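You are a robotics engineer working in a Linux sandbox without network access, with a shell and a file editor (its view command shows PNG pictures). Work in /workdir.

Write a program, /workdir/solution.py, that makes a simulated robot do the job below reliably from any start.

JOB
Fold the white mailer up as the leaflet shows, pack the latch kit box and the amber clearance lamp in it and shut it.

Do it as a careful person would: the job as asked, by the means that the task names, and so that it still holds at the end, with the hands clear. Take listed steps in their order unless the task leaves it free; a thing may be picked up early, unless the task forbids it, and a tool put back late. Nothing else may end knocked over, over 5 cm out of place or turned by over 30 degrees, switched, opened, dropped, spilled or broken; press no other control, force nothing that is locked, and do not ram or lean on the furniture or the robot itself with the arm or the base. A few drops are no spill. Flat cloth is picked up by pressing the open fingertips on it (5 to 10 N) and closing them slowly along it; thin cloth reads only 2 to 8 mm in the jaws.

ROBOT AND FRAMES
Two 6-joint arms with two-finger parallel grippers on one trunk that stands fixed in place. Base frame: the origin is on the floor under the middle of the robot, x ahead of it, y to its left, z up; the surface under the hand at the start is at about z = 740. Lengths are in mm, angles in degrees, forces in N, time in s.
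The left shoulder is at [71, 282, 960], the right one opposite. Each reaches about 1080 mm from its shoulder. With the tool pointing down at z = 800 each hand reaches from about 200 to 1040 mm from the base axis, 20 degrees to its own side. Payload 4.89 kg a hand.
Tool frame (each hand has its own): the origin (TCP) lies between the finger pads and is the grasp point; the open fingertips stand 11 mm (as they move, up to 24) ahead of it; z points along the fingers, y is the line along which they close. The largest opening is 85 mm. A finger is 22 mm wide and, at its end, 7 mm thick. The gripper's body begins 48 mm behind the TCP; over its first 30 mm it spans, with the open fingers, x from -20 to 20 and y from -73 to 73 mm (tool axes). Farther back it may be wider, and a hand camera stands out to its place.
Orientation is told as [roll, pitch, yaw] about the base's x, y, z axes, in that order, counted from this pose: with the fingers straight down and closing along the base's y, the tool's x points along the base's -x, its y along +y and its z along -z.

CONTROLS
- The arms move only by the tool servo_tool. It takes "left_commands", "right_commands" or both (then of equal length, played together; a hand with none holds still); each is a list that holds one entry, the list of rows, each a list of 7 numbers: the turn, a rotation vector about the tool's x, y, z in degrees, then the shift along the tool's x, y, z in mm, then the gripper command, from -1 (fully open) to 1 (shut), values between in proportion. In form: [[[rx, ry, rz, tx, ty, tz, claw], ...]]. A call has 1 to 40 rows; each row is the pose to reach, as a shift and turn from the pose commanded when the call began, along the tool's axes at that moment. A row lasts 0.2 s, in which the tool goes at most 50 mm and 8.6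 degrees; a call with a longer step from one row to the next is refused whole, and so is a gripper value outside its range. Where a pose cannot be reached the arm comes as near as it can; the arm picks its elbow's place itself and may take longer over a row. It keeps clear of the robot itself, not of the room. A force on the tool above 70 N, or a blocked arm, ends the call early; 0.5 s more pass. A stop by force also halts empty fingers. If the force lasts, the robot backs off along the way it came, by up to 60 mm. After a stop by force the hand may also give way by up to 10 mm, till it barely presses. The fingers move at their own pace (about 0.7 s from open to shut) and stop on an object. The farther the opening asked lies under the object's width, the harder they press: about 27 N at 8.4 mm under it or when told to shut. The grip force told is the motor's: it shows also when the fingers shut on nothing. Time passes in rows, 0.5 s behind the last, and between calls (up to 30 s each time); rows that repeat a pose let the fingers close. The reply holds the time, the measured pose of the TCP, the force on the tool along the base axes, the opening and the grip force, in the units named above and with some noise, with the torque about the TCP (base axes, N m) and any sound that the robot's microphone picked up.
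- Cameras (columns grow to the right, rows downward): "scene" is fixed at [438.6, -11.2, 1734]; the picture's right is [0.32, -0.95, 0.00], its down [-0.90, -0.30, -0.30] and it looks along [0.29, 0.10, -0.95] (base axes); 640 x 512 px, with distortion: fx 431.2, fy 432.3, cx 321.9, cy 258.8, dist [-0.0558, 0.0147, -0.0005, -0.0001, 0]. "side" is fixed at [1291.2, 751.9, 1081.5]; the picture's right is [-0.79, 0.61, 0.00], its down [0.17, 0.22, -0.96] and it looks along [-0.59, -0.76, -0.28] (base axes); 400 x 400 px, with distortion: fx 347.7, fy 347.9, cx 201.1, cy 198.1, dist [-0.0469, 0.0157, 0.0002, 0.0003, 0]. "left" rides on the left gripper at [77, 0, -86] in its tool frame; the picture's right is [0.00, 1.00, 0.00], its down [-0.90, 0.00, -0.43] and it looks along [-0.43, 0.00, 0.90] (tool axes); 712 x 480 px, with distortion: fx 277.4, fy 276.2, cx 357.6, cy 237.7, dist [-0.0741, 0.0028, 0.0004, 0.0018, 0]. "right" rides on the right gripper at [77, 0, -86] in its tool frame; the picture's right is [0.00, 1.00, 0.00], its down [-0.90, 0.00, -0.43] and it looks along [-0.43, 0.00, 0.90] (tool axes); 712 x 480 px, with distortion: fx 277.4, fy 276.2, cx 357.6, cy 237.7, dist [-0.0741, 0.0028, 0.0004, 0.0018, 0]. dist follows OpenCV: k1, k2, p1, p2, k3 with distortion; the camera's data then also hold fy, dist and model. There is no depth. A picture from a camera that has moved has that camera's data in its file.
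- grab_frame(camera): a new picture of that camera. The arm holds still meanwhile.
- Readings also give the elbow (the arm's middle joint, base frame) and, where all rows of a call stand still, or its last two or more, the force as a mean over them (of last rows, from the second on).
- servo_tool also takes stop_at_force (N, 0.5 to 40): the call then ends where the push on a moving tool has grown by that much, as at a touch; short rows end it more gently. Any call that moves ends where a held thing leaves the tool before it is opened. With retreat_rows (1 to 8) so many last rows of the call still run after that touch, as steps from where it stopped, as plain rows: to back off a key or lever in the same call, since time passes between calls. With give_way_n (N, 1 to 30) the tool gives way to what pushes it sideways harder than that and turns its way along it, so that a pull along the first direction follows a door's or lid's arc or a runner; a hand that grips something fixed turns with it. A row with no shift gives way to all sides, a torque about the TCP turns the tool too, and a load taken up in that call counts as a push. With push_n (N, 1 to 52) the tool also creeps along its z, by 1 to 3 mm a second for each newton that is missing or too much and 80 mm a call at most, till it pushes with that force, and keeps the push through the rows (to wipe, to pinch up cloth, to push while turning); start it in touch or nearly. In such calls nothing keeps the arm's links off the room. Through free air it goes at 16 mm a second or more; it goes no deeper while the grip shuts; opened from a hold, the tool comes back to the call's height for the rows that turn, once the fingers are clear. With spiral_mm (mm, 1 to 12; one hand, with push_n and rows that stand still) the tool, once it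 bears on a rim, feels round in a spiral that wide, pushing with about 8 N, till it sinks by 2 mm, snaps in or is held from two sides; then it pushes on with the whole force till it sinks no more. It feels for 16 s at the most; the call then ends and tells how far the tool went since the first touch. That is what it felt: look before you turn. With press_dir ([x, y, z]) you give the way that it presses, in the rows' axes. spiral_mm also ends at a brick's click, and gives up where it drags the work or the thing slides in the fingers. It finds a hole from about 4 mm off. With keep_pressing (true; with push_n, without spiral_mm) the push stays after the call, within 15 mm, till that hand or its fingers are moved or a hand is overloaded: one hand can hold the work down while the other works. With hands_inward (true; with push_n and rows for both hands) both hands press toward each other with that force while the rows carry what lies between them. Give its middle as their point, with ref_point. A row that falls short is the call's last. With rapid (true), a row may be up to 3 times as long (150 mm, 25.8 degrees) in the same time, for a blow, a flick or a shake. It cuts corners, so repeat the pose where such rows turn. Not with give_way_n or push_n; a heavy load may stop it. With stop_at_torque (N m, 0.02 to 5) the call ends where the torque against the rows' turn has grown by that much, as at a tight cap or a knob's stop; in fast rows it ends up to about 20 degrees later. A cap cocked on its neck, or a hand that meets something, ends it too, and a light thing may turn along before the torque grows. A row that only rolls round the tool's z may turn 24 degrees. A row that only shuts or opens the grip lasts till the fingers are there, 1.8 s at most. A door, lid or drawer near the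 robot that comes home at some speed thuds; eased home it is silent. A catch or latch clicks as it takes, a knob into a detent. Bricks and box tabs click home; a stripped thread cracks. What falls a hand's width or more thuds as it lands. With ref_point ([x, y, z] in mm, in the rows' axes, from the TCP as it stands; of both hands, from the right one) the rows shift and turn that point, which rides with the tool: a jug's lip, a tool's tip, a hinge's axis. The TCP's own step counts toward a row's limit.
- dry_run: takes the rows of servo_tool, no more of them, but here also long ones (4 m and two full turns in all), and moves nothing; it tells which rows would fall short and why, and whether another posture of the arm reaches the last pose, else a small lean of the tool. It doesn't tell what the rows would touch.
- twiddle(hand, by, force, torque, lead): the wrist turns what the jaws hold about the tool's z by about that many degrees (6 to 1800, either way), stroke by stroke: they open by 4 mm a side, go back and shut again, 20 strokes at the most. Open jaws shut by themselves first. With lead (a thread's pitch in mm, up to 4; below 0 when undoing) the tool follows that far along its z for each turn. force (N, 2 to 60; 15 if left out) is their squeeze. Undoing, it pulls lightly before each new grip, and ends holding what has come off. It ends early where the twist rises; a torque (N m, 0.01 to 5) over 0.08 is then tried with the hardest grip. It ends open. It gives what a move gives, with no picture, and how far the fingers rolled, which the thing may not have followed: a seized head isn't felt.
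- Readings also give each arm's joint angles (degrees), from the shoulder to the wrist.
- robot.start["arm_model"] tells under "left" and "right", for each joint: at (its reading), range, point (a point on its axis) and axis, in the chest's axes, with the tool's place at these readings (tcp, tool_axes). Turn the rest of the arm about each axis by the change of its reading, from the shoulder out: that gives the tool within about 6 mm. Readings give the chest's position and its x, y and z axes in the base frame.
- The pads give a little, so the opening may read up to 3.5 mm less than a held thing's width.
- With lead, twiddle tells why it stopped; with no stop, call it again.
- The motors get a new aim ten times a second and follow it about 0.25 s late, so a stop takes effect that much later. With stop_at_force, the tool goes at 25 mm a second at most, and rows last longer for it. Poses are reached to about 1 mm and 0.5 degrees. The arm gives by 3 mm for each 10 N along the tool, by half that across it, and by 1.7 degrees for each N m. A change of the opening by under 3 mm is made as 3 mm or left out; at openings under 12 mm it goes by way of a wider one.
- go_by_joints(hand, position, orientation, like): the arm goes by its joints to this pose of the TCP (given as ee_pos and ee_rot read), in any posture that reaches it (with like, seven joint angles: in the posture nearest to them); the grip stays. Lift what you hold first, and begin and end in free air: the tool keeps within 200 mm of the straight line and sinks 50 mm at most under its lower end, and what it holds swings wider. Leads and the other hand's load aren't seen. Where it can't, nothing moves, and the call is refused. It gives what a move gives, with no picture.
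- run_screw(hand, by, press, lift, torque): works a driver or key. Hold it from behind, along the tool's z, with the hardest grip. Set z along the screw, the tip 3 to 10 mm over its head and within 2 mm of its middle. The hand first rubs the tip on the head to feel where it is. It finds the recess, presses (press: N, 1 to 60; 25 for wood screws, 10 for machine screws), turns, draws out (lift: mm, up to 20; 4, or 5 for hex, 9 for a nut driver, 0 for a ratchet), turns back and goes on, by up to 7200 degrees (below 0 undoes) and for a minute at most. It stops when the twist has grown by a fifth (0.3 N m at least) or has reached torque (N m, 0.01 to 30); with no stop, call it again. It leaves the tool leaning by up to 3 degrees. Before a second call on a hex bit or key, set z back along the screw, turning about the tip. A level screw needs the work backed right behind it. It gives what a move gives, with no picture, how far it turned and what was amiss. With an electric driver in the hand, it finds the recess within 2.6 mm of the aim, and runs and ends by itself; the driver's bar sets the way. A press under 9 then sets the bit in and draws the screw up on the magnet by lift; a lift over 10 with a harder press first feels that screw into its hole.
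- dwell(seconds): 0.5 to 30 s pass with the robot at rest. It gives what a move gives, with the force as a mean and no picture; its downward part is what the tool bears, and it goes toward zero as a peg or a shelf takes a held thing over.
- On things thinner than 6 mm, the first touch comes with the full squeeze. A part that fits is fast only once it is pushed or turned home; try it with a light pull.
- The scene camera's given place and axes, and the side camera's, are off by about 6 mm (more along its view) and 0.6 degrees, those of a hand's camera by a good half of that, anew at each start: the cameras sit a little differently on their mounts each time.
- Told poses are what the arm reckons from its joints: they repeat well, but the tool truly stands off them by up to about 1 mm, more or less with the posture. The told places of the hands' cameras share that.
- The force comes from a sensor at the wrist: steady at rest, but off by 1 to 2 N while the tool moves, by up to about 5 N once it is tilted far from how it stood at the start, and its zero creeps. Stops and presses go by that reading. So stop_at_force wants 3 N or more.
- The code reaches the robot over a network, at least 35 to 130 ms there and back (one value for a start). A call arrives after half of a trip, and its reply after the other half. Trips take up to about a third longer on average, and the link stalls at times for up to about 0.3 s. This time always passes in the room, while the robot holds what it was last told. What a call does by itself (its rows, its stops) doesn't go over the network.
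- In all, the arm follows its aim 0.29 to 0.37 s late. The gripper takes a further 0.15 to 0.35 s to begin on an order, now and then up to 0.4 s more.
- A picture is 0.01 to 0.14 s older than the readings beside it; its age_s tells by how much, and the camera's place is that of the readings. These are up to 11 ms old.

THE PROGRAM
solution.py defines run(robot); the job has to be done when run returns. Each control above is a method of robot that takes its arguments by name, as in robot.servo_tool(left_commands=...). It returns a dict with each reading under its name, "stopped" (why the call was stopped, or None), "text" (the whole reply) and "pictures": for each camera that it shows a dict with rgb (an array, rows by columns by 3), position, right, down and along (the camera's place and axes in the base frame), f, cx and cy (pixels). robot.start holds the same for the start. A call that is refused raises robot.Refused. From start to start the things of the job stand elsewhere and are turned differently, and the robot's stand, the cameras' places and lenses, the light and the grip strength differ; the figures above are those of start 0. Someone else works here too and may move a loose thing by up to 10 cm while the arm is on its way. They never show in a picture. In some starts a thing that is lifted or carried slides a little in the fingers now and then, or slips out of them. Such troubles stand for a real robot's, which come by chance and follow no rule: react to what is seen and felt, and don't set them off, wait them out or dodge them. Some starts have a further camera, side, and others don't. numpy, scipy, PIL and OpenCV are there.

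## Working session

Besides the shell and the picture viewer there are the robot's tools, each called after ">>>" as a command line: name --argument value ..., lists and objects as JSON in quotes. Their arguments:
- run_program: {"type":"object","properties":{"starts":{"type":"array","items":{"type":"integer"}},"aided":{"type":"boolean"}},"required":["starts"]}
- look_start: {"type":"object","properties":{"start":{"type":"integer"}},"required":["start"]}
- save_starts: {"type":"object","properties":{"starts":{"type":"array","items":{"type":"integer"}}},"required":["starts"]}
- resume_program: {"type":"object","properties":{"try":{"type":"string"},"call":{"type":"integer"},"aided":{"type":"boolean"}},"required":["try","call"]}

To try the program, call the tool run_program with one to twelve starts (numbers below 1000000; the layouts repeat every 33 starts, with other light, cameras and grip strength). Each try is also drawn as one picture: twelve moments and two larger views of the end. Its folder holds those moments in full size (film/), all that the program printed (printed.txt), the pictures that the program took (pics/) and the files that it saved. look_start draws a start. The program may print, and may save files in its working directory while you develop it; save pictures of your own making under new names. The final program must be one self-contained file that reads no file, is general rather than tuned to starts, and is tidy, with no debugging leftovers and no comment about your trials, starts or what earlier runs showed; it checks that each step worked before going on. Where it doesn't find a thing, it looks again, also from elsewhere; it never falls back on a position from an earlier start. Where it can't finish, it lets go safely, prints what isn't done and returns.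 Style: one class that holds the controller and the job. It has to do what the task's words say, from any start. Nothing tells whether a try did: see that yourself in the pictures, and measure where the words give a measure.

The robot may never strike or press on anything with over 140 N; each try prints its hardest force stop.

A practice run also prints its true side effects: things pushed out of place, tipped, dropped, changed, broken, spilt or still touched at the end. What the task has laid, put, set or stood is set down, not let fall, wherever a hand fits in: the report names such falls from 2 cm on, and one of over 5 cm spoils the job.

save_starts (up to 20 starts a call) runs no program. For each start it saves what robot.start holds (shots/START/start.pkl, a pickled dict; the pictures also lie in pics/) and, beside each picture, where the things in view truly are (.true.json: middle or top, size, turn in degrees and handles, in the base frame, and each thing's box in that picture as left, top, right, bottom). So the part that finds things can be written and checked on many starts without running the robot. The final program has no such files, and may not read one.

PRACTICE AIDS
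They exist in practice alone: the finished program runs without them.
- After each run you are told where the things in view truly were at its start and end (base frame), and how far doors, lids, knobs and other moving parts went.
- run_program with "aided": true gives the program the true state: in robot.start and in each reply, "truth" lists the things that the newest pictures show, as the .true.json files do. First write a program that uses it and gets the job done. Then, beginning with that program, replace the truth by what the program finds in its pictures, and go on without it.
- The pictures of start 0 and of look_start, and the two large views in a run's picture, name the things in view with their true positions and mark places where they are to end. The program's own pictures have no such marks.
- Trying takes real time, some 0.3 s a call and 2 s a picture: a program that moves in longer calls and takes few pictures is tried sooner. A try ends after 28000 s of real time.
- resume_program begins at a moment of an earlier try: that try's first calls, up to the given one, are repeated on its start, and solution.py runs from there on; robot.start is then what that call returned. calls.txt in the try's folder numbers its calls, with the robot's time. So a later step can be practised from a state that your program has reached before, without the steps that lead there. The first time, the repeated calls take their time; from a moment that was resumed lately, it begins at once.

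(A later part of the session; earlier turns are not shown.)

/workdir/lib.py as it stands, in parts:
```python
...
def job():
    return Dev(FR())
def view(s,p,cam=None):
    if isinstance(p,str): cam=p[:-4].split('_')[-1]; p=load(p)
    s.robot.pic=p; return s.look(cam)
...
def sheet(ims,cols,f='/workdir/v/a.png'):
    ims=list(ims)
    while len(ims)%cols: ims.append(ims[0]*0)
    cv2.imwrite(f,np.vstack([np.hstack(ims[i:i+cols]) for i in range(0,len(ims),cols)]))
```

>>> run_program --starts '[59,60,61,64,65,133,201,304,410,511]'

```text
start 59: the program ran to its end; ended at 1143 s after 618 calls; force stops 0; side effects: none; picture: runs/068_start59/film.png
truly, at the start (base frame, mm): white mailer middle [722.0, 247.0, 741.0], turned -140.0 degrees; latch kit box middle [1024.0, 371.0, 749.0], turned -128.0 degrees; white mailer inside top [725.0, 244.0, 743.0], turned -140.0 degrees; amber clearance lamp middle [504.0, -62.0, 749.0], turned -133.0 degrees; white mailer left front ear middle [756.0, 385.0, 741.0], turned to -0.0 degrees (shut 90.0, open 0.0); white mailer front wall middle [668.0, 312.0, 741.0], turned to -0.0 degrees (shut 90.0, open 0.0); brown bullet plug middle [656.0, -301.0, 746.0], turned 45.0 degrees; white mailer right inner wall middle [574.0, 122.0, 741.0], turned to 0.0 degrees (shut 90.0, open 0.0); brown bullet plug middle [634.0, -324.0, 746.0], turned 45.0 degrees; green bullet plug middle [617.0, -340.0, 746.0], turned 45.0 degrees; white mailer right lid wing middle [751.0, 49.0, 741.0], turned to 0.0 degrees (shut 90.0, open 0.0); white mailer right wall top middle [600.0, 144.0, 741.0], turned to 0.0 degrees (shut 90.0, open 0.0); white mailer right back ear middle [689.0, 110.0, 741.0], turned to 0.0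 degrees (shut 90.0, open 0.0); green bullet plug middle [595.0, -363.0, 746.0], turned 45.0 degrees; white mailer right front ear middle [581.0, 238.0, 741.0], turned to -0.0 degrees (shut 90.0, open 0.0); white mailer left outer wall middle [818.0, 327.0, 741.0], turned to -0.0 degrees (shut 90.0, open 0.0)
truly, at the end (base frame, mm): white mailer middle [632.0, 24.0, 741.0], turned -104.0 degrees; latch kit box middle [645.0, 64.0, 752.0], turned 169.0 degrees; white mailer inside top [636.0, 23.0, 743.0], turned -104.0 degrees; amber clearance lamp middle [630.0, -1.0, 752.0], turned 166.0 degrees; green bullet plug middle [595.0, -363.0, 746.0], turned 45.0 degrees; green bullet plug middle [617.0, -340.0, 746.0], turned 45.0 degrees; brown bullet plug middle [634.0, -324.0, 746.0], turned 45.0 degrees; brown bullet plug middle [656.0, -301.0, 746.0], turned 45.0 degrees; green test lead middle [696.0, -441.0, 742.0]; brown test lead middle [734.0, -402.0, 742.0]; white mailer right wall top middle [610.0, -63.0, 804.0], turned to 92.5 degrees (shut 90.0, open 0.0); white mailer right front ear middle [581.0, -56.0, 772.0], turned to 89.5 degrees (shut 90.0, open 0.0)
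truly, parts that move: white mailer left front ear turns from 90 (shut) to 0 (open) degrees: -0 at the start, -32.3 to 149.7 on the way, 89.5 at the end; white mailer front wall turns from 90 (shut) to 0 (open) degrees: -0 at the start, -0 to 149.6 on the way, 89.4 at the end; white mailer right inner wall turns from 90 (shut) to 0 (open) degrees: 0 at the start, 0 to 110.5 on the way, 86.9 at the end; white mailer right lid wing turns from 90 (shut) to 0 (open) degrees: 0 at the start, 0 to 157.5 on the way, 92.8 at the end; white mailer right wall top turns from 90 (shut) to 0 (open) degrees: 0 at the start, -0.1 to 98.1 on the way, 92.5 at the end; white mailer right back ear turns from 90 (shut) to 0 (open) degrees: 0 at the start, -51.9 to 146.8 on the way, 89.5 at the end; white mailer right front ear turns from 90 (shut) to 0 (open) degrees: -0 at the start, -32.3 to 145.9 on the way, 89.5 at the end; white mailer left outer wall turns from 90 (shut) to 0 (open) degrees: -0 at the start, -0.1 to 90.4 on the way, 89.6 at the end
The mailer is folded, packed and shut.

start 60: the program ran to its end; ended at 876 s after 504 calls; force stops 0; side effects: none; picture: runs/068_start60/film.png
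truly, at the start (base frame, mm): white mailer middle [737.0, 161.0, 741.0], turned -163.0 degrees; latch kit box middle [951.0, 308.0, 749.0], turned -173.0 degrees; white mailer inside top [738.0, 158.0, 743.0], turned -163.0 degrees; amber clearance lamp middle [523.0, -105.0, 749.0], turned -136.0 degrees; white mailer right front ear middle [604.0, 208.0, 741.0], turned to -0.0 degrees (shut 90.0, open 0.0); white mailer right lid wing middle [687.0, -32.0, 741.0], turned to 0.0 degrees (shut 90.0, open 0.0); white mailer right back ear middle [653.0, 48.0, 741.0], turned to 0.0 degrees (shut 90.0, open 0.0); white mailer front wall middle [712.0, 243.0, 741.0], turned to 0.0 degrees (shut 90.0, open 0.0); white mailer right inner wall middle [552.0, 104.0, 741.0], turned to 0.0 degrees (shut 90.0, open 0.0); white mailer right wall top middle [584.0, 114.0, 741.0], turned to 0.0 degrees (shut 90.0, open 0.0); white mailer right outer wall middle [618.0, 125.0, 741.0], turned to -0.0 degrees (shut 90.0, open 0.0); white mailer tuck flap middle [811.0, -77.0, 741.0], turned to -0.0 degrees (shut 90.0, open 0.0); white mailer lid middle [787.0, -1.0, 741.0], turned to -0.0 degrees (shut 90.0, open 0.0); brown bullet plug middle [656.0, -372.0, 746.0], turned 45.0 degrees; brown bullet plug middle [634.0, -395.0, 746.0], turned 45.0 degrees; white mailer back wall middle [762.0, 80.0, 741.0], turned to -0.0 degrees (shut 90.0, open 0.0)
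truly, at the end (base frame, mm): white mailer middle [667.0, -2.0, 741.0], turned -107.0 degrees; latch kit box middle [714.0, 220.0, 749.0], turned 163.0 degrees; white mailer inside top [670.0, -3.0, 743.0], turned -107.0 degrees; amber clearance lamp middle [409.0, -110.0, 749.0], turned -137.0 degrees; green bullet plug middle [595.0, -434.0, 746.0], turned 45.0 degrees; green bullet plug middle [617.0, -411.0, 746.0], turned 45.0 degrees; brown bullet plug middle [634.0, -395.0, 746.0], turned 45.0 degrees; brown bullet plug middle [656.0, -372.0, 746.0], turned 45.0 degrees; white mailer right lid wing middle [695.0, -120.0, 857.0], turned to 1.0 degrees (shut 90.0, open 0.0); green test lead middle [696.0, -512.0, 742.0]; white mailer right wall top middle [641.0, -88.0, 804.0], turned to 92.9 degrees (shut 90.0, open 0.0); white mailer right front ear middle [611.0, -80.0, 772.0], turned to 89.5 degrees (shut 90.0, open 0.0); brown test lead middle [734.0, -473.0, 742.0]
truly, parts that move: white mailer right front ear turns from 90 (shut) to 0 (open) degrees: -0 at the start, -37.3 to 145.4 on the way, 89.5 at the end; white mailer right lid wing turns from 90 (shut) to 0 (open) degrees: 0 at the start, -0.1 to 1.5 on the way, 1 at the end; white mailer right back ear turns from 90 (shut) to 0 (open) degrees: 0 at the start, -50.6 to 148.6 on the way, 89.5 at the end; white mailer front wall turns from 90 (shut) to 0 (open) degrees: 0 at the start, 0 to 150.8 on the way, 89.2 at the end; white mailer right inner wall turns from 90 (shut) to 0 (open) degrees: 0 at the start, 0 to 110.4 on the way, 86.4 at the end; white mailer right wall top turns from 90 (shut) to 0 (open) degrees: 0 at the start, 0 to 98.8 on the way, 92.9 at the end; white mailer right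 outer wall turns from 90 (shut) to 0 (open) degrees: -0 at the start, -0 to 90.6 on the way, 89.6 at the end; white mailer tuck flap turns from 90 (shut) to 0 (open) degrees: -0 at the start, -0 to 0.2 on the way, 0.1 at the end
Trouble: the latch kit box has shifted in the fingers
Trouble: the latch kit box has shifted in the fingers
Trouble: the latch kit box has shifted in the fingers
Trouble: the latch kit box has shifted in the fingers
Not done: pack the latch kit box, pack the amber clearance lamp, fold the right wing, fold the left wing, bend the tuck flap, fold the tuck flap, shut the lid

start 61: the program ran to its end; ended at 1076 s after 599 calls; force stops 0; side effects: none; picture: runs/068_start61/film.png
truly, at the start (base frame, mm): white mailer middle [755.0, 202.0, 741.0], turned -123.0 degrees; latch kit box middle [1004.0, 306.0, 749.0], turned -152.0 degrees; white mailer inside top [758.0, 200.0, 743.0], turned -123.0 degrees; amber clearance lamp middle [530.0, -93.0, 749.0], turned -147.0 degrees; white mailer right inner wall middle [649.0, 39.0, 741.0], turned to 0.0 degrees (shut 90.0, open 0.0); white mailer right wall top middle [668.0, 68.0, 741.0], turned to 0.0 degrees (shut 90.0, open 0.0); white mailer right outer wall middle [687.0, 97.0, 741.0], turned to -0.0 degrees (shut 90.0, open 0.0); white mailer right front ear middle [622.0, 152.0, 741.0], turned to -0.0 degrees (shut 90.0, open 0.0); white mailer right back ear middle [763.0, 61.0, 741.0], turned to 0.0 degrees (shut 90.0, open 0.0); white mailer left front ear middle [746.0, 343.0, 741.0], turned to -0.0 degrees (shut 90.0, open 0.0); white mailer right lid wing middle [840.0, 21.0, 741.0], turned to 0.0 degrees (shut 90.0, open 0.0); white mailer front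 wall middle [683.0, 248.0, 741.0], turned to 0.0 degrees (shut 90.0, open 0.0); brown bullet plug middle [656.0, -372.0, 746.0], turned 45.0 degrees; white mailer back wall middle [827.0, 155.0, 741.0], turned to -0.0 degrees (shut 90.0, open 0.0); brown bullet plug middle [634.0, -395.0, 746.0], turned 45.0 degrees
truly, at the end (base frame, mm): white mailer middle [667.0, -2.0, 741.0], turned -105.0 degrees; latch kit box middle [680.0, 36.0, 752.0], turned 168.0 degrees; white mailer inside top [670.0, -3.0, 743.0], turned -105.0 degrees; amber clearance lamp middle [666.0, -28.0, 752.0], turned 165.0 degrees; green bullet plug middle [595.0, -434.0, 746.0], turned 45.0 degrees; green bullet plug middle [617.0, -411.0, 746.0], turned 45.0 degrees; brown bullet plug middle [634.0, -395.0, 746.0], turned 45.0 degrees; brown bullet plug middle [656.0, -372.0, 746.0], turned 45.0 degrees; green test lead middle [696.0, -512.0, 742.0]; white mailer right wall top middle [643.0, -89.0, 804.0], turned to 92.5 degrees (shut 90.0, open 0.0); white mailer right front ear middle [614.0, -81.0, 772.0], turned to 89.5 degrees (shut 90.0, open 0.0); brown test lead middle [734.0, -473.0, 742.0]
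truly, parts that move: white mailer right inner wall turns from 90 (shut) to 0 (open) degrees: 0 at the start, 0 to 109 on the way, 86.8 at the end; white mailer right wall top turns from 90 (shut) to 0 (open) degrees: 0 at the start, -0.1 to 98.3 on the way, 92.5 at the end; white mailer right outer wall turns from 90 (shut) to 0 (open) degrees: -0 at the start, -0 to 90.4 on the way, 89.6 at the end; white mailer right front ear turns from 90 (shut) to 0 (open) degrees: -0 at the start, -36.1 to 144.8 on the way, 89.5 at the end; white mailer right back ear turns from 90 (shut) to 0 (open) degrees: 0 at the start, -39.3 to 146.3 on the way, 89.5 at the end; white mailer left front ear turns from 90 (shut) to 0 (open) degrees: -0 at the start, -36.1 to 147.2 on the way, 89.5 at the end; white mailer right lid wing turns from 90 (shut) to 0 (open) degrees: 0 at the start, 0 to 160.1 on the way, 95.2 at the end; white mailer front wall turns from 90 (shut) to 0 (open) degrees: 0 at the start, 0 to 150.5 on the way, 89.4 at the end
The mailer is folded, packed and shut.

start 64: the program ran to its end; ended at 1072 s after 589 calls; force stops 0; side effects: none; picture: runs/068_start64/film.png
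truly, at the start (base frame, mm): white mailer middle [706.0, 163.0, 741.0], turned -117.0 degrees; latch kit box middle [968.0, 301.0, 749.0], turned -153.0 degrees; white mailer inside top [710.0, 161.0, 743.0], turned -117.0 degrees; amber clearance lamp middle [507.0, -128.0, 749.0], turned -153.0 degrees; white mailer left front ear middle [682.0, 303.0, 741.0], turned to -0.0 degrees (shut 90.0, open 0.0); white mailer right inner wall middle [618.0, -10.0, 741.0], turned to 0.0 degrees (shut 90.0, open 0.0); white mailer left outer wall middle [762.0, 275.0, 741.0], turned to -0.0 degrees (shut 90.0, open 0.0); white mailer left wall top middle [778.0, 306.0, 741.0], turned to 0.0 degrees (shut 90.0, open 0.0); white mailer front wall middle [630.0, 202.0, 741.0], turned to -0.0 degrees (shut 90.0, open 0.0); white mailer left inner wall middle [794.0, 336.0, 741.0], turned to 0.0 degrees (shut 90.0, open 0.0); white mailer right wall top middle [634.0, 21.0, 741.0], turned to 0.0 degrees (shut 90.0, open 0.0); brown bullet plug middle [656.0, -372.0, 746.0], turned 45.0 degrees; white mailer right outer wall middle [649.0, 52.0, 741.0], turned to -0.0 degrees (shut 90.0, open 0.0); brown bullet plug middle [634.0, -395.0, 746.0], turned 45.0 degrees; white mailer left back ear middle [832.0, 227.0, 741.0], turned to 0.0 degrees (shut 90.0, open 0.0); green bullet plug middle [617.0, -411.0, 746.0], turned 45.0 degrees
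truly, at the end (base frame, mm): white mailer middle [668.0, 6.0, 741.0], turned -103.0 degrees; latch kit box middle [681.0, 46.0, 752.0], turned 168.0 degrees; white mailer inside top [672.0, 6.0, 743.0], turned -103.0 degrees; amber clearance lamp middle [667.0, -18.0, 752.0], turned 168.0 degrees; green bullet plug middle [595.0, -434.0, 746.0], turned 45.0 degrees; green bullet plug middle [617.0, -411.0, 746.0], turned 45.0 degrees; brown bullet plug middle [634.0, -395.0, 746.0], turned 45.0 degrees; brown bullet plug middle [656.0, -372.0, 746.0], turned 45.0 degrees; green test lead middle [696.0, -512.0, 742.0]; white mailer right wall top middle [648.0, -81.0, 804.0], turned to 93.0 degrees (shut 90.0, open 0.0); brown test lead middle [734.0, -473.0, 742.0]
truly, parts that move: white mailer left front ear turns from 90 (shut) to 0 (open) degrees: -0 at the start, -27.8 to 147.5 on the way, 89.5 at the end; white mailer right inner wall turns from 90 (shut) to 0 (open) degrees: 0 at the start, 0 to 109.3 on the way, 86.3 at the end; white mailer left outer wall turns from 90 (shut) to 0 (open) degrees: -0 at the start, -0.1 to 90.4 on the way, 89.6 at the end; white mailer left wall top turns from 90 (shut) to 0 (open) degrees: 0 at the start, -0.7 to 98.3 on the way, 93 at the end; white mailer front wall turns from 90 (shut) to 0 (open) degrees: -0 at the start, -0 to 148.6 on the way, 89.4 at the end; white mailer left inner wall turns from 90 (shut) to 0 (open) degrees: 0 at the start, 0 to 110.2 on the way, 86.3 at the end; white mailer right wall top turns from 90 (shut) to 0 (open) degrees: 0 at the start, 0 to 98.2 on the way, 93 at the end; white mailer right outer wall turns from 90 (shut) to 0 (open) degrees: -0 at the start, -0 to 90.4 on the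 way, 89.6 at the end
The mailer is folded, packed and shut.

start 65: the program ran to its end; ended at 1073 s after 591 calls; force stops 0; side effects: none; picture: runs/068_start65/film.png
truly, at the start (base frame, mm): white mailer middle [727.0, 160.0, 741.0], turned -120.0 degrees; latch kit box middle [988.0, 311.0, 749.0], turned -121.0 degrees; white mailer inside top [731.0, 158.0, 743.0], turned -120.0 degrees; amber clearance lamp middle [503.0, -124.0, 749.0], turned -121.0 degrees; white mailer left front ear middle [712.0, 301.0, 741.0], turned to -0.0 degrees (shut 90.0, open 0.0); white mailer front wall middle [654.0, 203.0, 741.0], turned to 0.0 degrees (shut 90.0, open 0.0); white mailer right inner wall middle [629.0, -7.0, 741.0], turned to 0.0 degrees (shut 90.0, open 0.0); white mailer right wall top middle [647.0, 22.0, 741.0], turned to 0.0 degrees (shut 90.0, open 0.0); white mailer left outer wall middle [790.0, 268.0, 741.0], turned to -0.0 degrees (shut 90.0, open 0.0); white mailer left wall top middle [808.0, 298.0, 741.0], turned to 0.0 degrees (shut 90.0, open 0.0); white mailer right outer wall middle [664.0, 52.0, 741.0], turned to -0.0 degrees (shut 90.0, open 0.0); white mailer left inner wall middle [825.0, 328.0, 741.0], turned to 0.0 degrees (shut 90.0, open 0.0); white mailer right front ear middle [597.0, 104.0, 741.0], turned to -0.0 degrees (shut 90.0, open 0.0); white mailer right back ear middle [742.0, 19.0, 741.0], turned to 0.0 degrees (shut 90.0, open 0.0); white mailer left back ear middle [857.0, 216.0, 741.0], turned to 0.0 degrees (shut 90.0, open 0.0); brown bullet plug middle [656.0, -372.0, 746.0], turned 45.0 degrees
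truly, at the end (base frame, mm): white mailer middle [658.0, -6.0, 741.0], turned -103.0 degrees; latch kit box middle [670.0, 33.0, 752.0], turned 172.0 degrees; white mailer inside top [662.0, -7.0, 743.0], turned -103.0 degrees; amber clearance lamp middle [657.0, -32.0, 752.0], turned 168.0 degrees; green bullet plug middle [595.0, -434.0, 746.0], turned 45.0 degrees; green bullet plug middle [617.0, -411.0, 746.0], turned 45.0 degrees; brown bullet plug middle [634.0, -395.0, 746.0], turned 45.0 degrees; brown bullet plug middle [656.0, -372.0, 746.0], turned 45.0 degrees; green test lead middle [696.0, -512.0, 742.0]; white mailer right wall top middle [638.0, -94.0, 804.0], turned to 93.1 degrees (shut 90.0, open 0.0); white mailer right front ear middle [608.0, -88.0, 772.0], turned to 89.5 degrees (shut 90.0, open 0.0); white mailer right outer wall middle [637.0, -98.0, 773.0], turned to 89.6 degrees (shut 90.0, open 0.0); brown test lead middle [734.0, -473.0, 742.0]
truly, parts that move: white mailer left front ear turns from 90 (shut) to 0 (open) degrees: -0 at the start, -34.7 to 147.9 on the way, 89.5 at the end; white mailer front wall turns from 90 (shut) to 0 (open) degrees: 0 at the start, 0 to 150.2 on the way, 89.4 at the end; white mailer right inner wall turns from 90 (shut) to 0 (open) degrees: 0 at the start, 0 to 100.7 on the way, 86.2 at the end; white mailer right wall top turns from 90 (shut) to 0 (open) degrees: 0 at the start, 0 to 98.1 on the way, 93.1 at the end; white mailer left outer wall turns from 90 (shut) to 0 (open) degrees: -0 at the start, -0.1 to 90.5 on the way, 89.6 at the end; white mailer left wall top turns from 90 (shut) to 0 (open) degrees: 0 at the start, -0.7 to 98.4 on the way, 92.8 at the end; white mailer right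 outer wall turns from 90 (shut) to 0 (open) degrees: -0 at the start, -0.1 to 90.4 on the way, 89.6 at the end; white mailer left inner wall turns from 90 (shut) to 0 (open) degrees: 0 at the start, 0 to 109.3 on the way, 86.5 at the end
The mailer is folded, packed and shut.

start 133: the program ran to its end; ended at 1152 s after 642 calls; force stops 0; side effects: none; picture: runs/068_start133/film.png
truly, at the start (base frame, mm): white mailer middle [785.0, 111.0, 741.0], turned -161.0 degrees; latch kit box middle [954.0, 309.0, 749.0], turned -145.0 degrees; white mailer inside top [786.0, 107.0, 743.0], turned -161.0 degrees; amber clearance lamp middle [488.0, -145.0, 749.0], turned -152.0 degrees; white mailer right lid wing middle [739.0, -84.0, 741.0], turned to 0.0 degrees (shut 90.0, open 0.0); white mailer right back ear middle [703.0, -5.0, 741.0], turned to 0.0 degrees (shut 90.0, open 0.0); white mailer right inner wall middle [601.0, 49.0, 741.0], turned to 0.0 degrees (shut 90.0, open 0.0); white mailer front wall middle [757.0, 191.0, 741.0], turned to 0.0 degrees (shut 90.0, open 0.0); white mailer right wall top middle [633.0, 60.0, 741.0], turned to 0.0 degrees (shut 90.0, open 0.0); brown bullet plug middle [656.0, -372.0, 746.0], turned 45.0 degrees; white mailer right front ear middle [650.0, 154.0, 741.0], turned to -0.0 degrees (shut 90.0, open 0.0); white mailer right outer wall middle [666.0, 71.0, 741.0], turned to -0.0 degrees (shut 90.0, open 0.0); white mailer left front ear middle [866.0, 227.0, 741.0], turned to -0.0 degrees (shut 90.0, open 0.0); brown bullet plug middle [634.0, -395.0, 746.0], turned 45.0 degrees; green bullet plug middle [617.0, -411.0, 746.0], turned 45.0 degrees; white mailer lid middle [838.0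, -50.0, 741.0], turned to -0.0 degrees (shut 90.0, open 0.0)
truly, at the end (base frame, mm): white mailer middle [664.0, -1.0, 741.0], turned -105.0 degrees; latch kit box middle [677.0, 38.0, 752.0], turned 168.0 degrees; white mailer inside top [668.0, -2.0, 743.0], turned -105.0 degrees; amber clearance lamp middle [660.0, -24.0, 752.0], turned 166.0 degrees; green bullet plug middle [595.0, -434.0, 746.0], turned 45.0 degrees; green bullet plug middle [617.0, -411.0, 746.0], turned 45.0 degrees; brown bullet plug middle [634.0, -395.0, 746.0], turned 45.0 degrees; brown bullet plug middle [656.0, -372.0, 746.0], turned 45.0 degrees; green test lead middle [696.0, -512.0, 742.0]; white mailer right wall top middle [641.0, -88.0, 804.0], turned to 93.1 degrees (shut 90.0, open 0.0); white mailer right front ear middle [611.0, -80.0, 772.0], turned to 89.5 degrees (shut 90.0, open 0.0); brown test lead middle [734.0, -473.0, 742.0]
truly, parts that move: white mailer right lid wing turns from 90 (shut) to 0 (open) degrees: 0 at the start, -0.3 to 159.6 on the way, 94.1 at the end; white mailer right back ear turns from 90 (shut) to 0 (open) degrees: 0 at the start, -45.8 to 148.7 on the way, 89.5 at the end; white mailer right inner wall turns from 90 (shut) to 0 (open) degrees: 0 at the start, 0 to 110.4 on the way, 86.3 at the end; white mailer front wall turns from 90 (shut) to 0 (open) degrees: 0 at the start, 0 to 148.6 on the way, 89.4 at the end; white mailer right wall top turns from 90 (shut) to 0 (open) degrees: 0 at the start, 0 to 98.2 on the way, 93.1 at the end; white mailer right front ear turns from 90 (shut) to 0 (open) degrees: -0 at the start, -27.8 to 145 on the way, 89.5 at the end; white mailer right outer wall turns from 90 (shut) to 0 (open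) degrees: -0 at the start, -0 to 91.3 on the way, 89.6 at the end; white mailer left front ear turns from 90 (shut) to 0 (open) degrees: -0 at the start, -27.8 to 147.2 on the way, 89.5 at the end
The mailer is folded, packed and shut.

start 201: the program ran to its end; ended at 1072 s after 591 calls; force stops 0; side effects: none; picture: runs/068_start201/film.png
truly, at the start (base frame, mm): white mailer middle [728.0, 81.0, 741.0], turned -146.0 degrees; latch kit box middle [957.0, 312.0, 749.0], turned -142.0 degrees; white mailer inside top [731.0, 77.0, 743.0], turned -146.0 degrees; amber clearance lamp middle [496.0, -129.0, 749.0], turned -150.0 degrees; brown bullet plug middle [656.0, -372.0, 746.0], turned 45.0 degrees; brown bullet plug middle [634.0, -395.0, 746.0], turned 45.0 degrees; white mailer right lid wing middle [736.0, -119.0, 741.0], turned to 0.0 degrees (shut 90.0, open 0.0); white mailer right inner wall middle [568.0, -28.0, 741.0], turned to 0.0 degrees (shut 90.0, open 0.0); white mailer right back ear middle [681.0, -53.0, 741.0], turned to 0.0 degrees (shut 90.0, open 0.0); green bullet plug middle [617.0, -411.0, 746.0], turned 45.0 degrees; white mailer right wall top middle [596.0, -9.0, 741.0], turned to 0.0 degrees (shut 90.0, open 0.0); green bullet plug middle [595.0, -434.0, 746.0], turned 45.0 degrees; white mailer right outer wall middle [625.0, 10.0, 741.0], turned to -0.0 degrees (shut 90.0, open 0.0); white mailer lid middle [823.0, -60.0, 741.0], turned to -0.0 degrees (shut 90.0, open 0.0); white mailer back wall middle [776.0, 10.0, 741.0], turned to -0.0 degrees (shut 90.0, open 0.0); brown test lead middle [734.0, -473.0, 742.0]
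truly, at the end (base frame, mm): white mailer middle [677.0, 22.0, 741.0], turned -107.0 degrees; latch kit box middle [692.0, 60.0, 752.0], turned 165.0 degrees; white mailer inside top [680.0, 21.0, 743.0], turned -107.0 degrees; amber clearance lamp middle [673.0, -2.0, 752.0], turned 163.0 degrees; green bullet plug middle [595.0, -434.0, 746.0], turned 45.0 degrees; green bullet plug middle [617.0, -411.0, 746.0], turned 45.0 degrees; brown bullet plug middle [634.0, -395.0, 746.0], turned 45.0 degrees; brown bullet plug middle [656.0, -372.0, 746.0], turned 45.0 degrees; green test lead middle [696.0, -512.0, 742.0]; brown test lead middle [734.0, -473.0, 742.0]
truly, parts that move: white mailer right lid wing turns from 90 (shut) to 0 (open) degrees: 0 at the start, -0.1 to 158.5 on the way, 94 at the end; white mailer right inner wall turns from 90 (shut) to 0 (open) degrees: 0 at the start, 0 to 111 on the way, 86.4 at the end; white mailer right back ear turns from 90 (shut) to 0 (open) degrees: 0 at the start, -60.6 to 148.5 on the way, 89.5 at the end; white mailer right wall top turns from 90 (shut) to 0 (open) degrees: 0 at the start, 0 to 98.8 on the way, 93 at the end; white mailer right outer wall turns from 90 (shut) to 0 (open) degrees: -0 at the start, -0.1 to 90.4 on the way, 89.6 at the end; white mailer lid turns from 90 (shut) to 0 (open) degrees: -0 at the start, -28.3 to 91.5 on the way, 91.4 at the end; white mailer back wall turns from 90 (shut) to 0 (open) degrees: -0 at the start, -0 to 155.6 on the way, 91 at the end; white mailer right front ear turns from 90 (shut) to 0 (open) degrees: -0 at the start, -35.3 to 144.2 on the way, 89.5 at the end
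The mailer is folded, packed and shut.

start 304: the program ran to its end; ended at 1149 s after 608 calls; force stops 0; side effects: none; picture: runs/068_start304/film.png
truly, at the start (base frame, mm): white mailer middle [740.0, 164.0, 741.0], turned -124.0 degrees; latch kit box middle [979.0, 327.0, 749.0], turned -140.0 degrees; white mailer inside top [744.0, 162.0, 743.0], turned -124.0 degrees; amber clearance lamp middle [540.0, -88.0, 749.0], turned -98.0 degrees; white mailer left front ear middle [733.0, 305.0, 741.0], turned to -0.0 degrees (shut 90.0, open 0.0); white mailer right inner wall middle [633.0, 2.0, 741.0], turned to 0.0 degrees (shut 90.0, open 0.0); white mailer right wall top middle [652.0, 31.0, 741.0], turned to 0.0 degrees (shut 90.0, open 0.0); white mailer left wall top middle [829.0, 297.0, 741.0], turned to 0.0 degrees (shut 90.0, open 0.0); white mailer left inner wall middle [848.0, 326.0, 741.0], turned to 0.0 degrees (shut 90.0, open 0.0); white mailer left outer wall middle [810.0, 268.0, 741.0], turned to -0.0 degrees (shut 90.0, open 0.0); white mailer front wall middle [669.0, 211.0, 741.0], turned to 0.0 degrees (shut 90.0, open 0.0); white mailer right outer wall middle [671.0, 60.0, 741.0], turned to -0.0 degrees (shut 90.0, open 0.0); white mailer right front ear middle [607.0, 116.0, 741.0], turned to -0.0 degrees (shut 90.0, open 0.0); white mailer right back ear middle [747.0, 23.0, 741.0], turned to 0.0 degrees (shut 90.0, open 0.0); brown bullet plug middle [656.0, -372.0, 746.0], turned 45.0 degrees; brown bullet plug middle [634.0, -395.0, 746.0], turned 45.0 degrees
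truly, at the end (base frame, mm): white mailer middle [679.0, 24.0, 741.0], turned -107.0 degrees; latch kit box middle [694.0, 63.0, 752.0], turned 161.0 degrees; white mailer inside top [683.0, 23.0, 743.0], turned -107.0 degrees; amber clearance lamp middle [676.0, 0.0, 752.0], turned 163.0 degrees; green bullet plug middle [595.0, -434.0, 746.0], turned 45.0 degrees; green bullet plug middle [617.0, -411.0, 746.0], turned 45.0 degrees; brown bullet plug middle [634.0, -395.0, 746.0], turned 45.0 degrees; brown bullet plug middle [656.0, -372.0, 746.0], turned 45.0 degrees; green test lead middle [696.0, -512.0, 742.0]; brown test lead middle [734.0, -473.0, 742.0]
truly, parts that move: white mailer left front ear turns from 90 (shut) to 0 (open) degrees: -0 at the start, -27.8 to 145.5 on the way, 89.5 at the end; white mailer right inner wall turns from 90 (shut) to 0 (open) degrees: 0 at the start, 0 to 110.3 on the way, 86.5 at the end; white mailer right wall top turns from 90 (shut) to 0 (open) degrees: 0 at the start, -0.8 to 99.2 on the way, 92.8 at the end; white mailer left wall top turns from 90 (shut) to 0 (open) degrees: 0 at the start, -0.8 to 98.1 on the way, 92.9 at the end; white mailer left inner wall turns from 90 (shut) to 0 (open) degrees: 0 at the start, 0 to 109.9 on the way, 86.4 at the end; white mailer left outer wall turns from 90 (shut) to 0 (open) degrees: -0 at the start, -0.1 to 90.5 on the way, 89.6 at the end; white mailer front wall turns from 90 (shut) to 0 (open) degrees: 0 at the start, 0 to 148.5 on the way, 89.4 at the end; white mailer right outer wall turns from 90 (shut) to 0 (open) degrees: -0 at the start, -0 to 91.3 on the way, 89.6 at the end
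The mailer is folded, packed and shut.

start 410: the program ran to its end; ended at 1080 s after 603 calls; force stops 0; side effects: none; picture: runs/068_start410/film.png
truly, at the start (base frame, mm): white mailer middle [686.0, 39.0, 741.0], turned -169.0 degrees; latch kit box middle [1010.0, 292.0, 749.0], turned -147.0 degrees; white mailer inside top [686.0, 35.0, 743.0], turned -169.0 degrees; amber clearance lamp middle [524.0, -128.0, 749.0], turned -134.0 degrees; brown bullet plug middle [656.0, -372.0, 746.0], turned 45.0 degrees; brown bullet plug middle [634.0, -395.0, 746.0], turned 45.0 degrees; green bullet plug middle [617.0, -411.0, 746.0], turned 45.0 degrees; white mailer right lid wing middle [613.0, -147.0, 741.0], turned to 0.0 degrees (shut 90.0, open 0.0); white mailer tuck flap middle [731.0, -207.0, 741.0], turned to -0.0 degrees (shut 90.0, open 0.0); white mailer right front ear middle [558.0, 100.0, 741.0], turned to -0.0 degrees (shut 90.0, open 0.0); green bullet plug middle [595.0, -434.0, 746.0], turned 45.0 degrees; white mailer front wall middle [670.0, 122.0, 741.0], turned to 0.0 degrees (shut 90.0, open 0.0); white mailer lid middle [717.0, -128.0, 741.0], turned to -0.0 degrees (shut 90.0, open 0.0); white mailer right back ear middle [589.0, -65.0, 741.0], turned to 0.0 degrees (shut 90.0, open 0.0); brown test lead middle [734.0, -473.0, 742.0]; white mailer back wall middle [701.0, -46.0, 741.0], turned to -0.0 degrees (shut 90.0, open 0.0)
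truly, at the end (base frame, mm): white mailer middle [629.0, -30.0, 741.0], turned -105.0 degrees; latch kit box middle [642.0, 7.0, 752.0], turned 165.0 degrees; white mailer inside top [633.0, -31.0, 743.0], turned -105.0 degrees; amber clearance lamp middle [626.0, -54.0, 752.0], turned 166.0 degrees; green bullet plug middle [595.0, -434.0, 746.0], turned 45.0 degrees; green bullet plug middle [617.0, -411.0, 746.0], turned 45.0 degrees; brown bullet plug middle [634.0, -395.0, 746.0], turned 45.0 degrees; brown bullet plug middle [656.0, -372.0, 746.0], turned 45.0 degrees; white mailer right wall top middle [606.0, -117.0, 804.0], turned to 92.6 degrees (shut 90.0, open 0.0); white mailer right front ear middle [577.0, -109.0, 772.0], turned to 89.5 degrees (shut 90.0, open 0.0); white mailer right outer wall middle [605.0, -120.0, 773.0], turned to 89.6 degrees (shut 90.0, open 0.0); white mailer right inner wall middle [607.0, -114.0, 773.0], turned to 86.8 degrees (shut 90.0, open 0.0); white mailer right lid wing middle [610.0, -108.0, 779.0], turned to 93.6 degrees (shut 90.0, open 0.0); white mailer right back ear middle [635.0, -125.0, 771.0], turned to 89.5 degrees (shut 90.0, open 0.0); green test lead middle [696.0, -512.0, 742.0]; brown test lead middle [734.0, -473.0, 742.0]
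truly, parts that move: white mailer right lid wing turns from 90 (shut) to 0 (open) degrees: 0 at the start, 0 to 158.4 on the way, 93.6 at the end; white mailer tuck flap turns from 90 (shut) to 0 (open) degrees: -0 at the start, -0 to 119 on the way, 88.1 at the end; white mailer right front ear turns from 90 (shut) to 0 (open) degrees: -0 at the start, -34.2 to 145.3 on the way, 89.5 at the end; white mailer front wall turns from 90 (shut) to 0 (open) degrees: 0 at the start, 0 to 150.1 on the way, 89.4 at the end; white mailer lid turns from 90 (shut) to 0 (open) degrees: -0 at the start, -26.3 to 91.5 on the way, 91.4 at the end; white mailer right back ear turns from 90 (shut) to 0 (open) degrees: 0 at the start, -53.4 to 147.3 on the way, 89.5 at the end; white mailer back wall turns from 90 (shut) to 0 (open) degrees: -0 at the start, -0 to 155 on the way, 91 at the end; white mailer right inner wall turns from 90 (shut) to 0 (open) degrees: 0 at the start, -0.1 to 110.3 on the way, 86.8 at the end
The mailer is folded, packed and shut.

start 511: the program ran to its end; ended at 1113 s after 631 calls; force stops 0; side effects: none; picture: runs/068_start511/film.png
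truly, at the start (base frame, mm): white mailer middle [748.0, 136.0, 741.0], turned -156.0 degrees; latch kit box middle [1002.0, 395.0, 749.0], turned -148.0 degrees; white mailer inside top [749.0, 132.0, 743.0], turned -156.0 degrees; amber clearance lamp middle [539.0, -81.0, 749.0], turned -133.0 degrees; white mailer right inner wall middle [570.0, 58.0, 741.0], turned to 0.0 degrees (shut 90.0, open 0.0); white mailer right lid wing middle [720.0, -62.0, 741.0], turned to 0.0 degrees (shut 90.0, open 0.0); white mailer right back ear middle [677.0, 13.0, 741.0], turned to 0.0 degrees (shut 90.0, open 0.0); white mailer right wall top middle [601.0, 72.0, 741.0], turned to 0.0 degrees (shut 90.0, open 0.0); white mailer right front ear middle [610.0, 167.0, 741.0], turned to -0.0 degrees (shut 90.0, open 0.0); brown bullet plug middle [656.0, -301.0, 746.0], turned 45.0 degrees; white mailer right outer wall middle [633.0, 86.0, 741.0], turned to -0.0 degrees (shut 90.0, open 0.0); brown bullet plug middle [634.0, -324.0, 746.0], turned 45.0 degrees; green bullet plug middle [617.0, -340.0, 746.0], turned 45.0 degrees; white mailer front wall middle [714.0, 214.0, 741.0], turned to 0.0 degrees (shut 90.0, open 0.0); green bullet plug middle [595.0, -363.0, 746.0], turned 45.0 degrees; white mailer lid middle [816.0, -19.0, 741.0], turned to -0.0 degrees (shut 90.0, open 0.0)
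truly, at the end (base frame, mm): white mailer middle [635.0, 28.0, 741.0], turned -107.0 degrees; latch kit box middle [650.0, 66.0, 752.0], turned 170.0 degrees; white mailer inside top [639.0, 27.0, 743.0], turned -107.0 degrees; amber clearance lamp middle [632.0, 3.0, 752.0], turned 164.0 degrees; green bullet plug middle [595.0, -363.0, 746.0], turned 45.0 degrees; green bullet plug middle [617.0, -340.0, 746.0], turned 45.0 degrees; brown bullet plug middle [634.0, -324.0, 746.0], turned 45.0 degrees; brown bullet plug middle [656.0, -301.0, 746.0], turned 45.0 degrees; green test lead middle [696.0, -441.0, 742.0]; brown test lead middle [734.0, -402.0, 742.0]; white mailer right wall top middle [609.0, -58.0, 804.0], turned to 92.7 degrees (shut 90.0, open 0.0)
truly, parts that move: white mailer right inner wall turns from 90 (shut) to 0 (open) degrees: 0 at the start, 0 to 100.5 on the way, 86.7 at the end; white mailer right lid wing turns from 90 (shut) to 0 (open) degrees: 0 at the start, -0.2 to 158.9 on the way, 93.5 at the end; white mailer right back ear turns from 90 (shut) to 0 (open) degrees: 0 at the start, -43.1 to 146 on the way, 89.5 at the end; white mailer right wall top turns from 90 (shut) to 0 (open) degrees: 0 at the start, 0 to 98.2 on the way, 92.7 at the end; white mailer right front ear turns from 90 (shut) to 0 (open) degrees: -0 at the start, -39.3 to 144.2 on the way, 89.5 at the end; white mailer right outer wall turns from 90 (shut) to 0 (open) degrees: -0 at the start, -0 to 90.4 on the way, 89.6 at the end; white mailer front wall turns from 90 (shut) to 0 (open) degrees: 0 at the start, 0 to 151.4 on the way, 89.4 at the end; white mailer lid turns from 90 (shut) to 0 (open) degrees: -0 at the start, -22 to 91.5 on the way, 91.4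 at the end
Trouble: the latch kit box has shifted in the fingers
The mailer is folded, packed and shut.
```

```bash
cd /workdir; ls runs/068_start60/pics | grep png | tail -50 | tr '\n' ' '; echo; cat mont.py; cat lib.py | head -50; tail -75 runs/068_start60/calls.txt | cut -c1-160 | head -60
```

```text
384_left.png 385_right.png 386_scene.png 396_left.png 397_right.png 398_scene.png 407_left.png 408_right.png 409_scene.png 420_left.png 421_right.png 422_scene.png 423_left.png 424_right.png 425_scene.png 428_scene.png 432_left.png 439_left.png 440_right.png 441_scene.png 450_scene.png 453_left.png 454_right.png 455_scene.png 457_scene.png 458_left.png 462_left.png 469_left.png 470_right.png 471_scene.png 480_scene.png 483_left.png 484_right.png 485_scene.png 487_scene.png 488_left.png 492_left.png 499_left.png 500_right.png 501_scene.png 510_scene.png 513_left.png 514_right.png 515_scene.png 517_scene.png 518_left.png 522_left.png 529_left.png 530_right.png 531_scene.png 
import sys,cv2,numpy as np,glob
# mont.py run out cols scale pattern-or-names
r,_,n=sys.argv[1].partition('/'); run=glob.glob(f'/workdir/runs/{int(r):03d}_*{n and "start"+n}')[0]; cols=int(sys.argv[2]); sc=float(sys.argv[3])
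fs=sorted(glob.glob(run+'/pics/*.png')); fs=[f for f in fs if '/000_' not in f]
sel=sys.argv[4] if len(sys.argv)>4 else ':'
if sel=='film': fs=sorted(glob.glob(run+'/film/*.png'))
elif ':' in sel: fs=eval(f'fs[{sel}]')
else: fs=[fs[int(k)] for k in sel.split(',')]
ims=[]
for f in fs:
    im=cv2.imread(f)
    if 'side' in f: im=cv2.resize(im[110:330,40:366],(712,480),interpolation=cv2.INTER_CUBIC)
    if 'scene' in f and len(sys.argv)>5:
        x,y=map(int,sys.argv[5].split(',')); im=cv2.resize(im[y-100:y+100,x-148:x+148],(712,480),interpolation=cv2.INTER_CUBIC)
    c=np.zeros((480,712,3),'u1'); im=im[:480,:712]; c[:im.shape[0],:im.shape[1]]=im
    c=cv2.resize(c,None,fx=sc,fy=sc,interpolation=cv2.INTER_AREA); cv2.putText(c,f.split('/')[-1][:-4],(5,18),0,.6,(0,0,255),2); ims.append(c)
while len(ims)%cols: ims.append(ims[0]*0)
cv2.imwrite('/workdir/v/a.png',np.vstack([np.hstack(ims[i:i+cols]) for i in range(0,len(ims),cols)]))
"""offline use of main.py's vision"""
import pickle,glob,json,numpy as np,cv2
from geo import load,start,truth
STATE=None;OFFSET=0;FIRST=LAST=None;LOOK=LENIENT=False;VERBOSE=True;TRIES=9
exec(open('/workdir/main.py').read()+open('/workdir/dev.py').read())
class FR:
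    start=start(0); Refused=ValueError; _n=1
    def grab_frame(s,camera): return {'pictures':{camera:s.pic}}
def job():
    return Dev(FR())
def view(s,p,cam=None):
    if isinstance(p,str): cam=p[:-4].split('_')[-1]; p=load(p)
    s.robot.pic=p; return s.look(cam)
def pix(s,v,P):
    h,w=v['rgb'].shape[:2]; U,V=np.meshgrid(np.arange(w,dtype='f4'),np.arange(h,dtype='f4'))
    u,vv=s.read(dict(v,U=U,V=V),P[None],'U','V'); return np.c_[u[0],vv[0]]
def draw(s,v,folds=None,reach=2,k=1.3):
    im=cv2.resize(np.ascontiguousarray(v['rgb'][:480,:,::-1]),None,fx=k,fy=k)
    found=s.match(v,folds or s.folds,reach)[0][1]
    read=s.read; every=[]
    s.read=lambda v,P,*m:(every.append(P[:,25]),read(v,P,*m))[1]; s.match(v,folds or s.folds,reach); del s.read
    for P,col in ((every[0] if every else [],(0,0,255)),(found,(0,255,0))):
      if len(P):
        for q in pix(s,v,P):
          if np.isfinite(q).all(): cv2.circle(im,tuple(np.int32((q+.5)*k*16-8)),16,col,-1,cv2.LINE_AA,4)
    c=np.zeros((int(480*k),int(712*k)+1,3),'u1'); c[:im.shape[0],:im.shape[1]]=im[:c.shape[0],:c.shape[1]]; return c
def sheet(ims,cols,f='/workdir/v/a.png'):
    ims=list(ims)
    while len(ims)%cols: ims.append(ims[0]*0)
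    cv2.imwrite(f,np.vstack([np.hstack(ims[i:i+cols]) for i in range(0,len(ims),cols)]))
430 779.2 s servo_tool
431 780.9 s servo_tool
432 782.8 s servo_tool
433 784.1 s servo_tool
434 785.7 s servo_tool
435 785.8 s grab_frame
436 785.9 s grab_frame
437 786.0 s grab_frame
438 788.3 s servo_tool
439 790.0 s servo_tool
440 792.2 s servo_tool
441 793.9 s servo_tool
442 795.7 s servo_tool
443 798.0 s servo_tool
444 801.0 s servo_tool
445 802.4 s servo_tool
446 802.5 s grab_frame
447 805.7 s servo_tool
448 807.9 s servo_tool
449 808.0 s grab_frame
450 808.1 s grab_frame
451 808.2 s grab_frame
452 811.1 s servo_tool
453 811.2 s grab_frame
454 811.4 s grab_frame
455 812.8 s servo_tool
456 812.9 s dry_run
457 814.9 s servo_tool
458 815.0 s grab_frame
459 815.1 s dry_run
460 816.4 s servo_tool
461 818.2 s servo_tool
462 819.9 s servo_tool
463 821.3 s servo_tool
464 822.8 s servo_tool
465 822.9 s grab_frame
466 823.0 s grab_frame
467 823.2 s grab_frame
468 825.4 s servo_tool
469 827.2 s servo_tool
470 829.1 s servo_tool
471 830.9 s servo_tool
472 832.6 s servo_tool
473 835.0 s servo_tool
474 838.0 s servo_tool
475 839.3 s servo_tool
476 839.4 s grab_frame
477 842.6 s servo_tool
478 844.7 s servo_tool
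479 844.8 s grab_frame
480 845.0 s grab_frame
481 845.1 s grab_frame
482 848.0 s servo_tool
483 848.1 s grab_frame
484 848.2 s grab_frame
485 849.7 s servo_tool
486 849.8 s dry_run
487 851.7 s servo_tool
488 851.8 s grab_frame
489 852.0 s dry_run
```

```bash
cd /workdir; python3 - <<'E'
import cv2,numpy as np,glob
fs=['runs/068_start60/pics/%s.png'%n for n in ('432_left','439_left','462_left','469_left','499_left','529_left')]
ims=[]
for f in fs:
    im=cv2.imread(f); im=im[100:380,200:520]; im=cv2.resize(im,None,fx=1.5,fy=1.5); cv2.putText(im,f[-12:-4],(5,18),0,.6,(0,0,255),2); ims.append(im)
cv2.imwrite('v/a.png',np.vstack([np.hstack(ims[:3]),np.hstack(ims[3:])]))
E
ls runs/068_start511/pics | grep png | sed -n '100,150p' | tr '\n' ' '
```

```text
380_right.png 381_scene.png 391_left.png 392_right.png 393_scene.png 403_left.png 404_right.png 405_scene.png 415_left.png 416_right.png 417_scene.png 428_left.png 429_right.png 430_scene.png 431_left.png 432_right.png 433_scene.png 436_scene.png 440_left.png 447_left.png 448_right.png 449_scene.png 458_scene.png 461_left.png 462_right.png 463_scene.png 465_scene.png 466_left.png 470_left.png 477_left.png 478_right.png 479_scene.png 486_left.png 487_right.png 488_scene.png 491_left.png 492_right.png 493_scene.png 503_left.png 504_right.png 505_scene.png 519_left.png 520_right.png 521_scene.png 523_scene.png 527_right.png 534_left.png 535_right.png 536_scene.png 543_left.png 544_right.png 
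```

View /workdir/v/a.png

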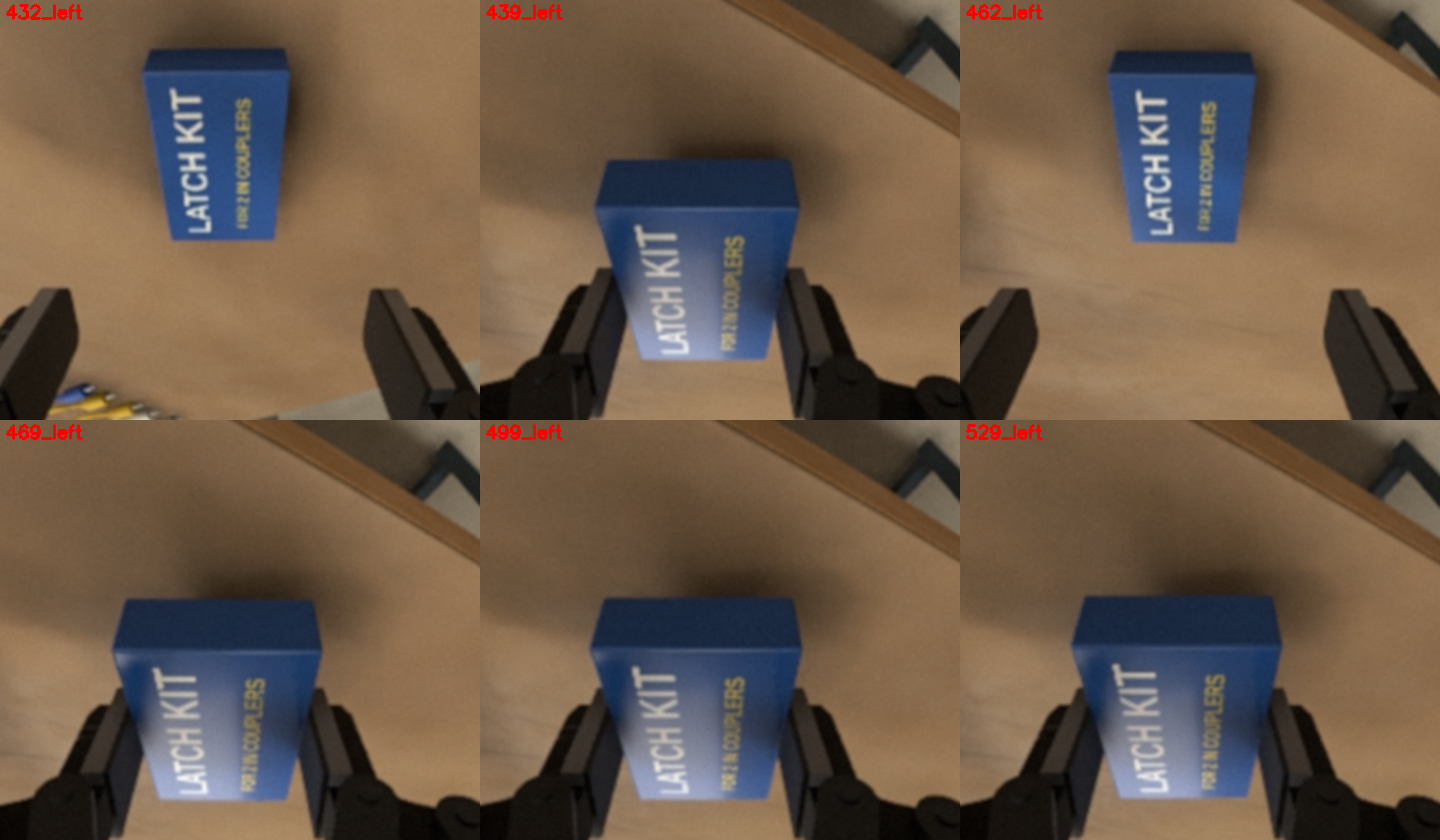

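```bash
cd /workdir; cat geo.py | head -40; cat runs/068_start60/pics/469_left.json; python3 - <<'E'
from lib import *
s=job()
ims=[]
for f in ['runs/068_start60/pics/469_left.png','runs/068_start511/pics/447_left.png','runs/068_start511/pics/486_left.png','runs/068_start59/pics/'+sorted(x.split('/')[-1] for x in glob.glob('runs/068_start59/pics/*left.png'))[-18]]:
    v=view(s,f); t=v['tint']
    c=np.zeros(t.shape+(3,),'u1')
    for lo,col in ((1.25,(0,90,0)),(1.5,(0,200,0)),(1.75,(0,255,255)),(2.0,(0,128,255)),(2.4,(255,0,0))): c[t>lo]=col
    c[v['bright']<0.3]//=3
    ims+=[np.ascontiguousarray(v['rgb'][:,:,::-1]),c]
sheet([cv2.resize(i,None,fx=.55,fy=.55) for i in ims],4)
E
```

```text
import numpy as np, cv2, pickle, json, glob
def cam_of(p):
    K=np.array([[p['f'],0,p['cx']],[0,p.get('fy',p['f']),p['cy']],[0,0,1.]])
    R=np.array([p['right'],p['down'],p['along']],float)
    return K,np.array(p.get('dist',[0]*5),float),R,np.array(p['position'],float)
def back(p,uv,z):
    K,d,R,c=cam_of(p)
    n=cv2.undistortPoints(np.array(uv,float).reshape(-1,1,2),K,d).reshape(-1,2)
    r=np.c_[n,np.ones(len(n))]@R
    return c+r*((z-c[2])/r[:,2])[:,None]
def proj(p,P):
    K,d,R,c=cam_of(p)
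    q=(np.array(P,float).reshape(-1,3)-c)@R.T
    return cv2.projectPoints(q,np.zeros(3),np.zeros(3),K,d)[0].reshape(-1,2)
def start(i): return pickle.load(open(f'/workdir/shots/{i}/start.pkl','rb'))
def truth(i):
    T={}
    for f in glob.glob(f'/workdir/shots/{i}/pics/*.true.json'):
        for t in json.load(open(f))['things']: T[t['name']]=t
    return T
def load(path):
    p=json.load(open(path[:-4]+'.json')); p['rgb']=cv2.imread(path)[:,:,::-1]; return p
def ortho(p,c,yaw,z,box,s=3):
    x=np.arange(box[0],box[1],1/s); y=np.arange(box[3],box[2],-1/s)
    X,Y=np.meshgrid(x,y); a=np.radians(yaw)
    P=np.stack([c[0]+X*np.cos(a)-Y*np.sin(a),c[1]+X*np.sin(a)+Y*np.cos(a),X*0+z],-1)
    K,d,R,cc=cam_of(p); q=(P-cc)@R.T; n=q[...,:2]/q[...,2:]
    r2=(n**2).sum(-1); f=1+d[0]*r2+d[1]*r2**2
    u=n[...,0]*f+2*d[2]*n[...,0]*n[...,1]+d[3]*(r2+2*n[...,0]**2); v=n[...,1]*f+d[2]*(r2+2*n[...,1]**2)+2*d[3]*n[...,0]*n[...,1]
    return cv2.remap(np.ascontiguousarray(p['rgb'][:,:,::-1]),(u*K[0,0]+K[0,2]).astype('f4'),(v*K[1,1]+K[1,2]).astype('f4'),cv2.INTER_CUBIC)
{"position": [607.7, 251.0, 846.0], "right": [0.2807, 0.9598, -0.0042], "down": [0.6743, -0.1942, 0.7125], "along": [0.683, -0.2028, -0.7017], "f": 277.4, "cx": 357.6, "cy": 237.7, "fy": 276.2, "dist": [-0.0741, 0.0028, 0.0004, 0.0018, 0], "model": "radial", "age_s": 0.126}
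```

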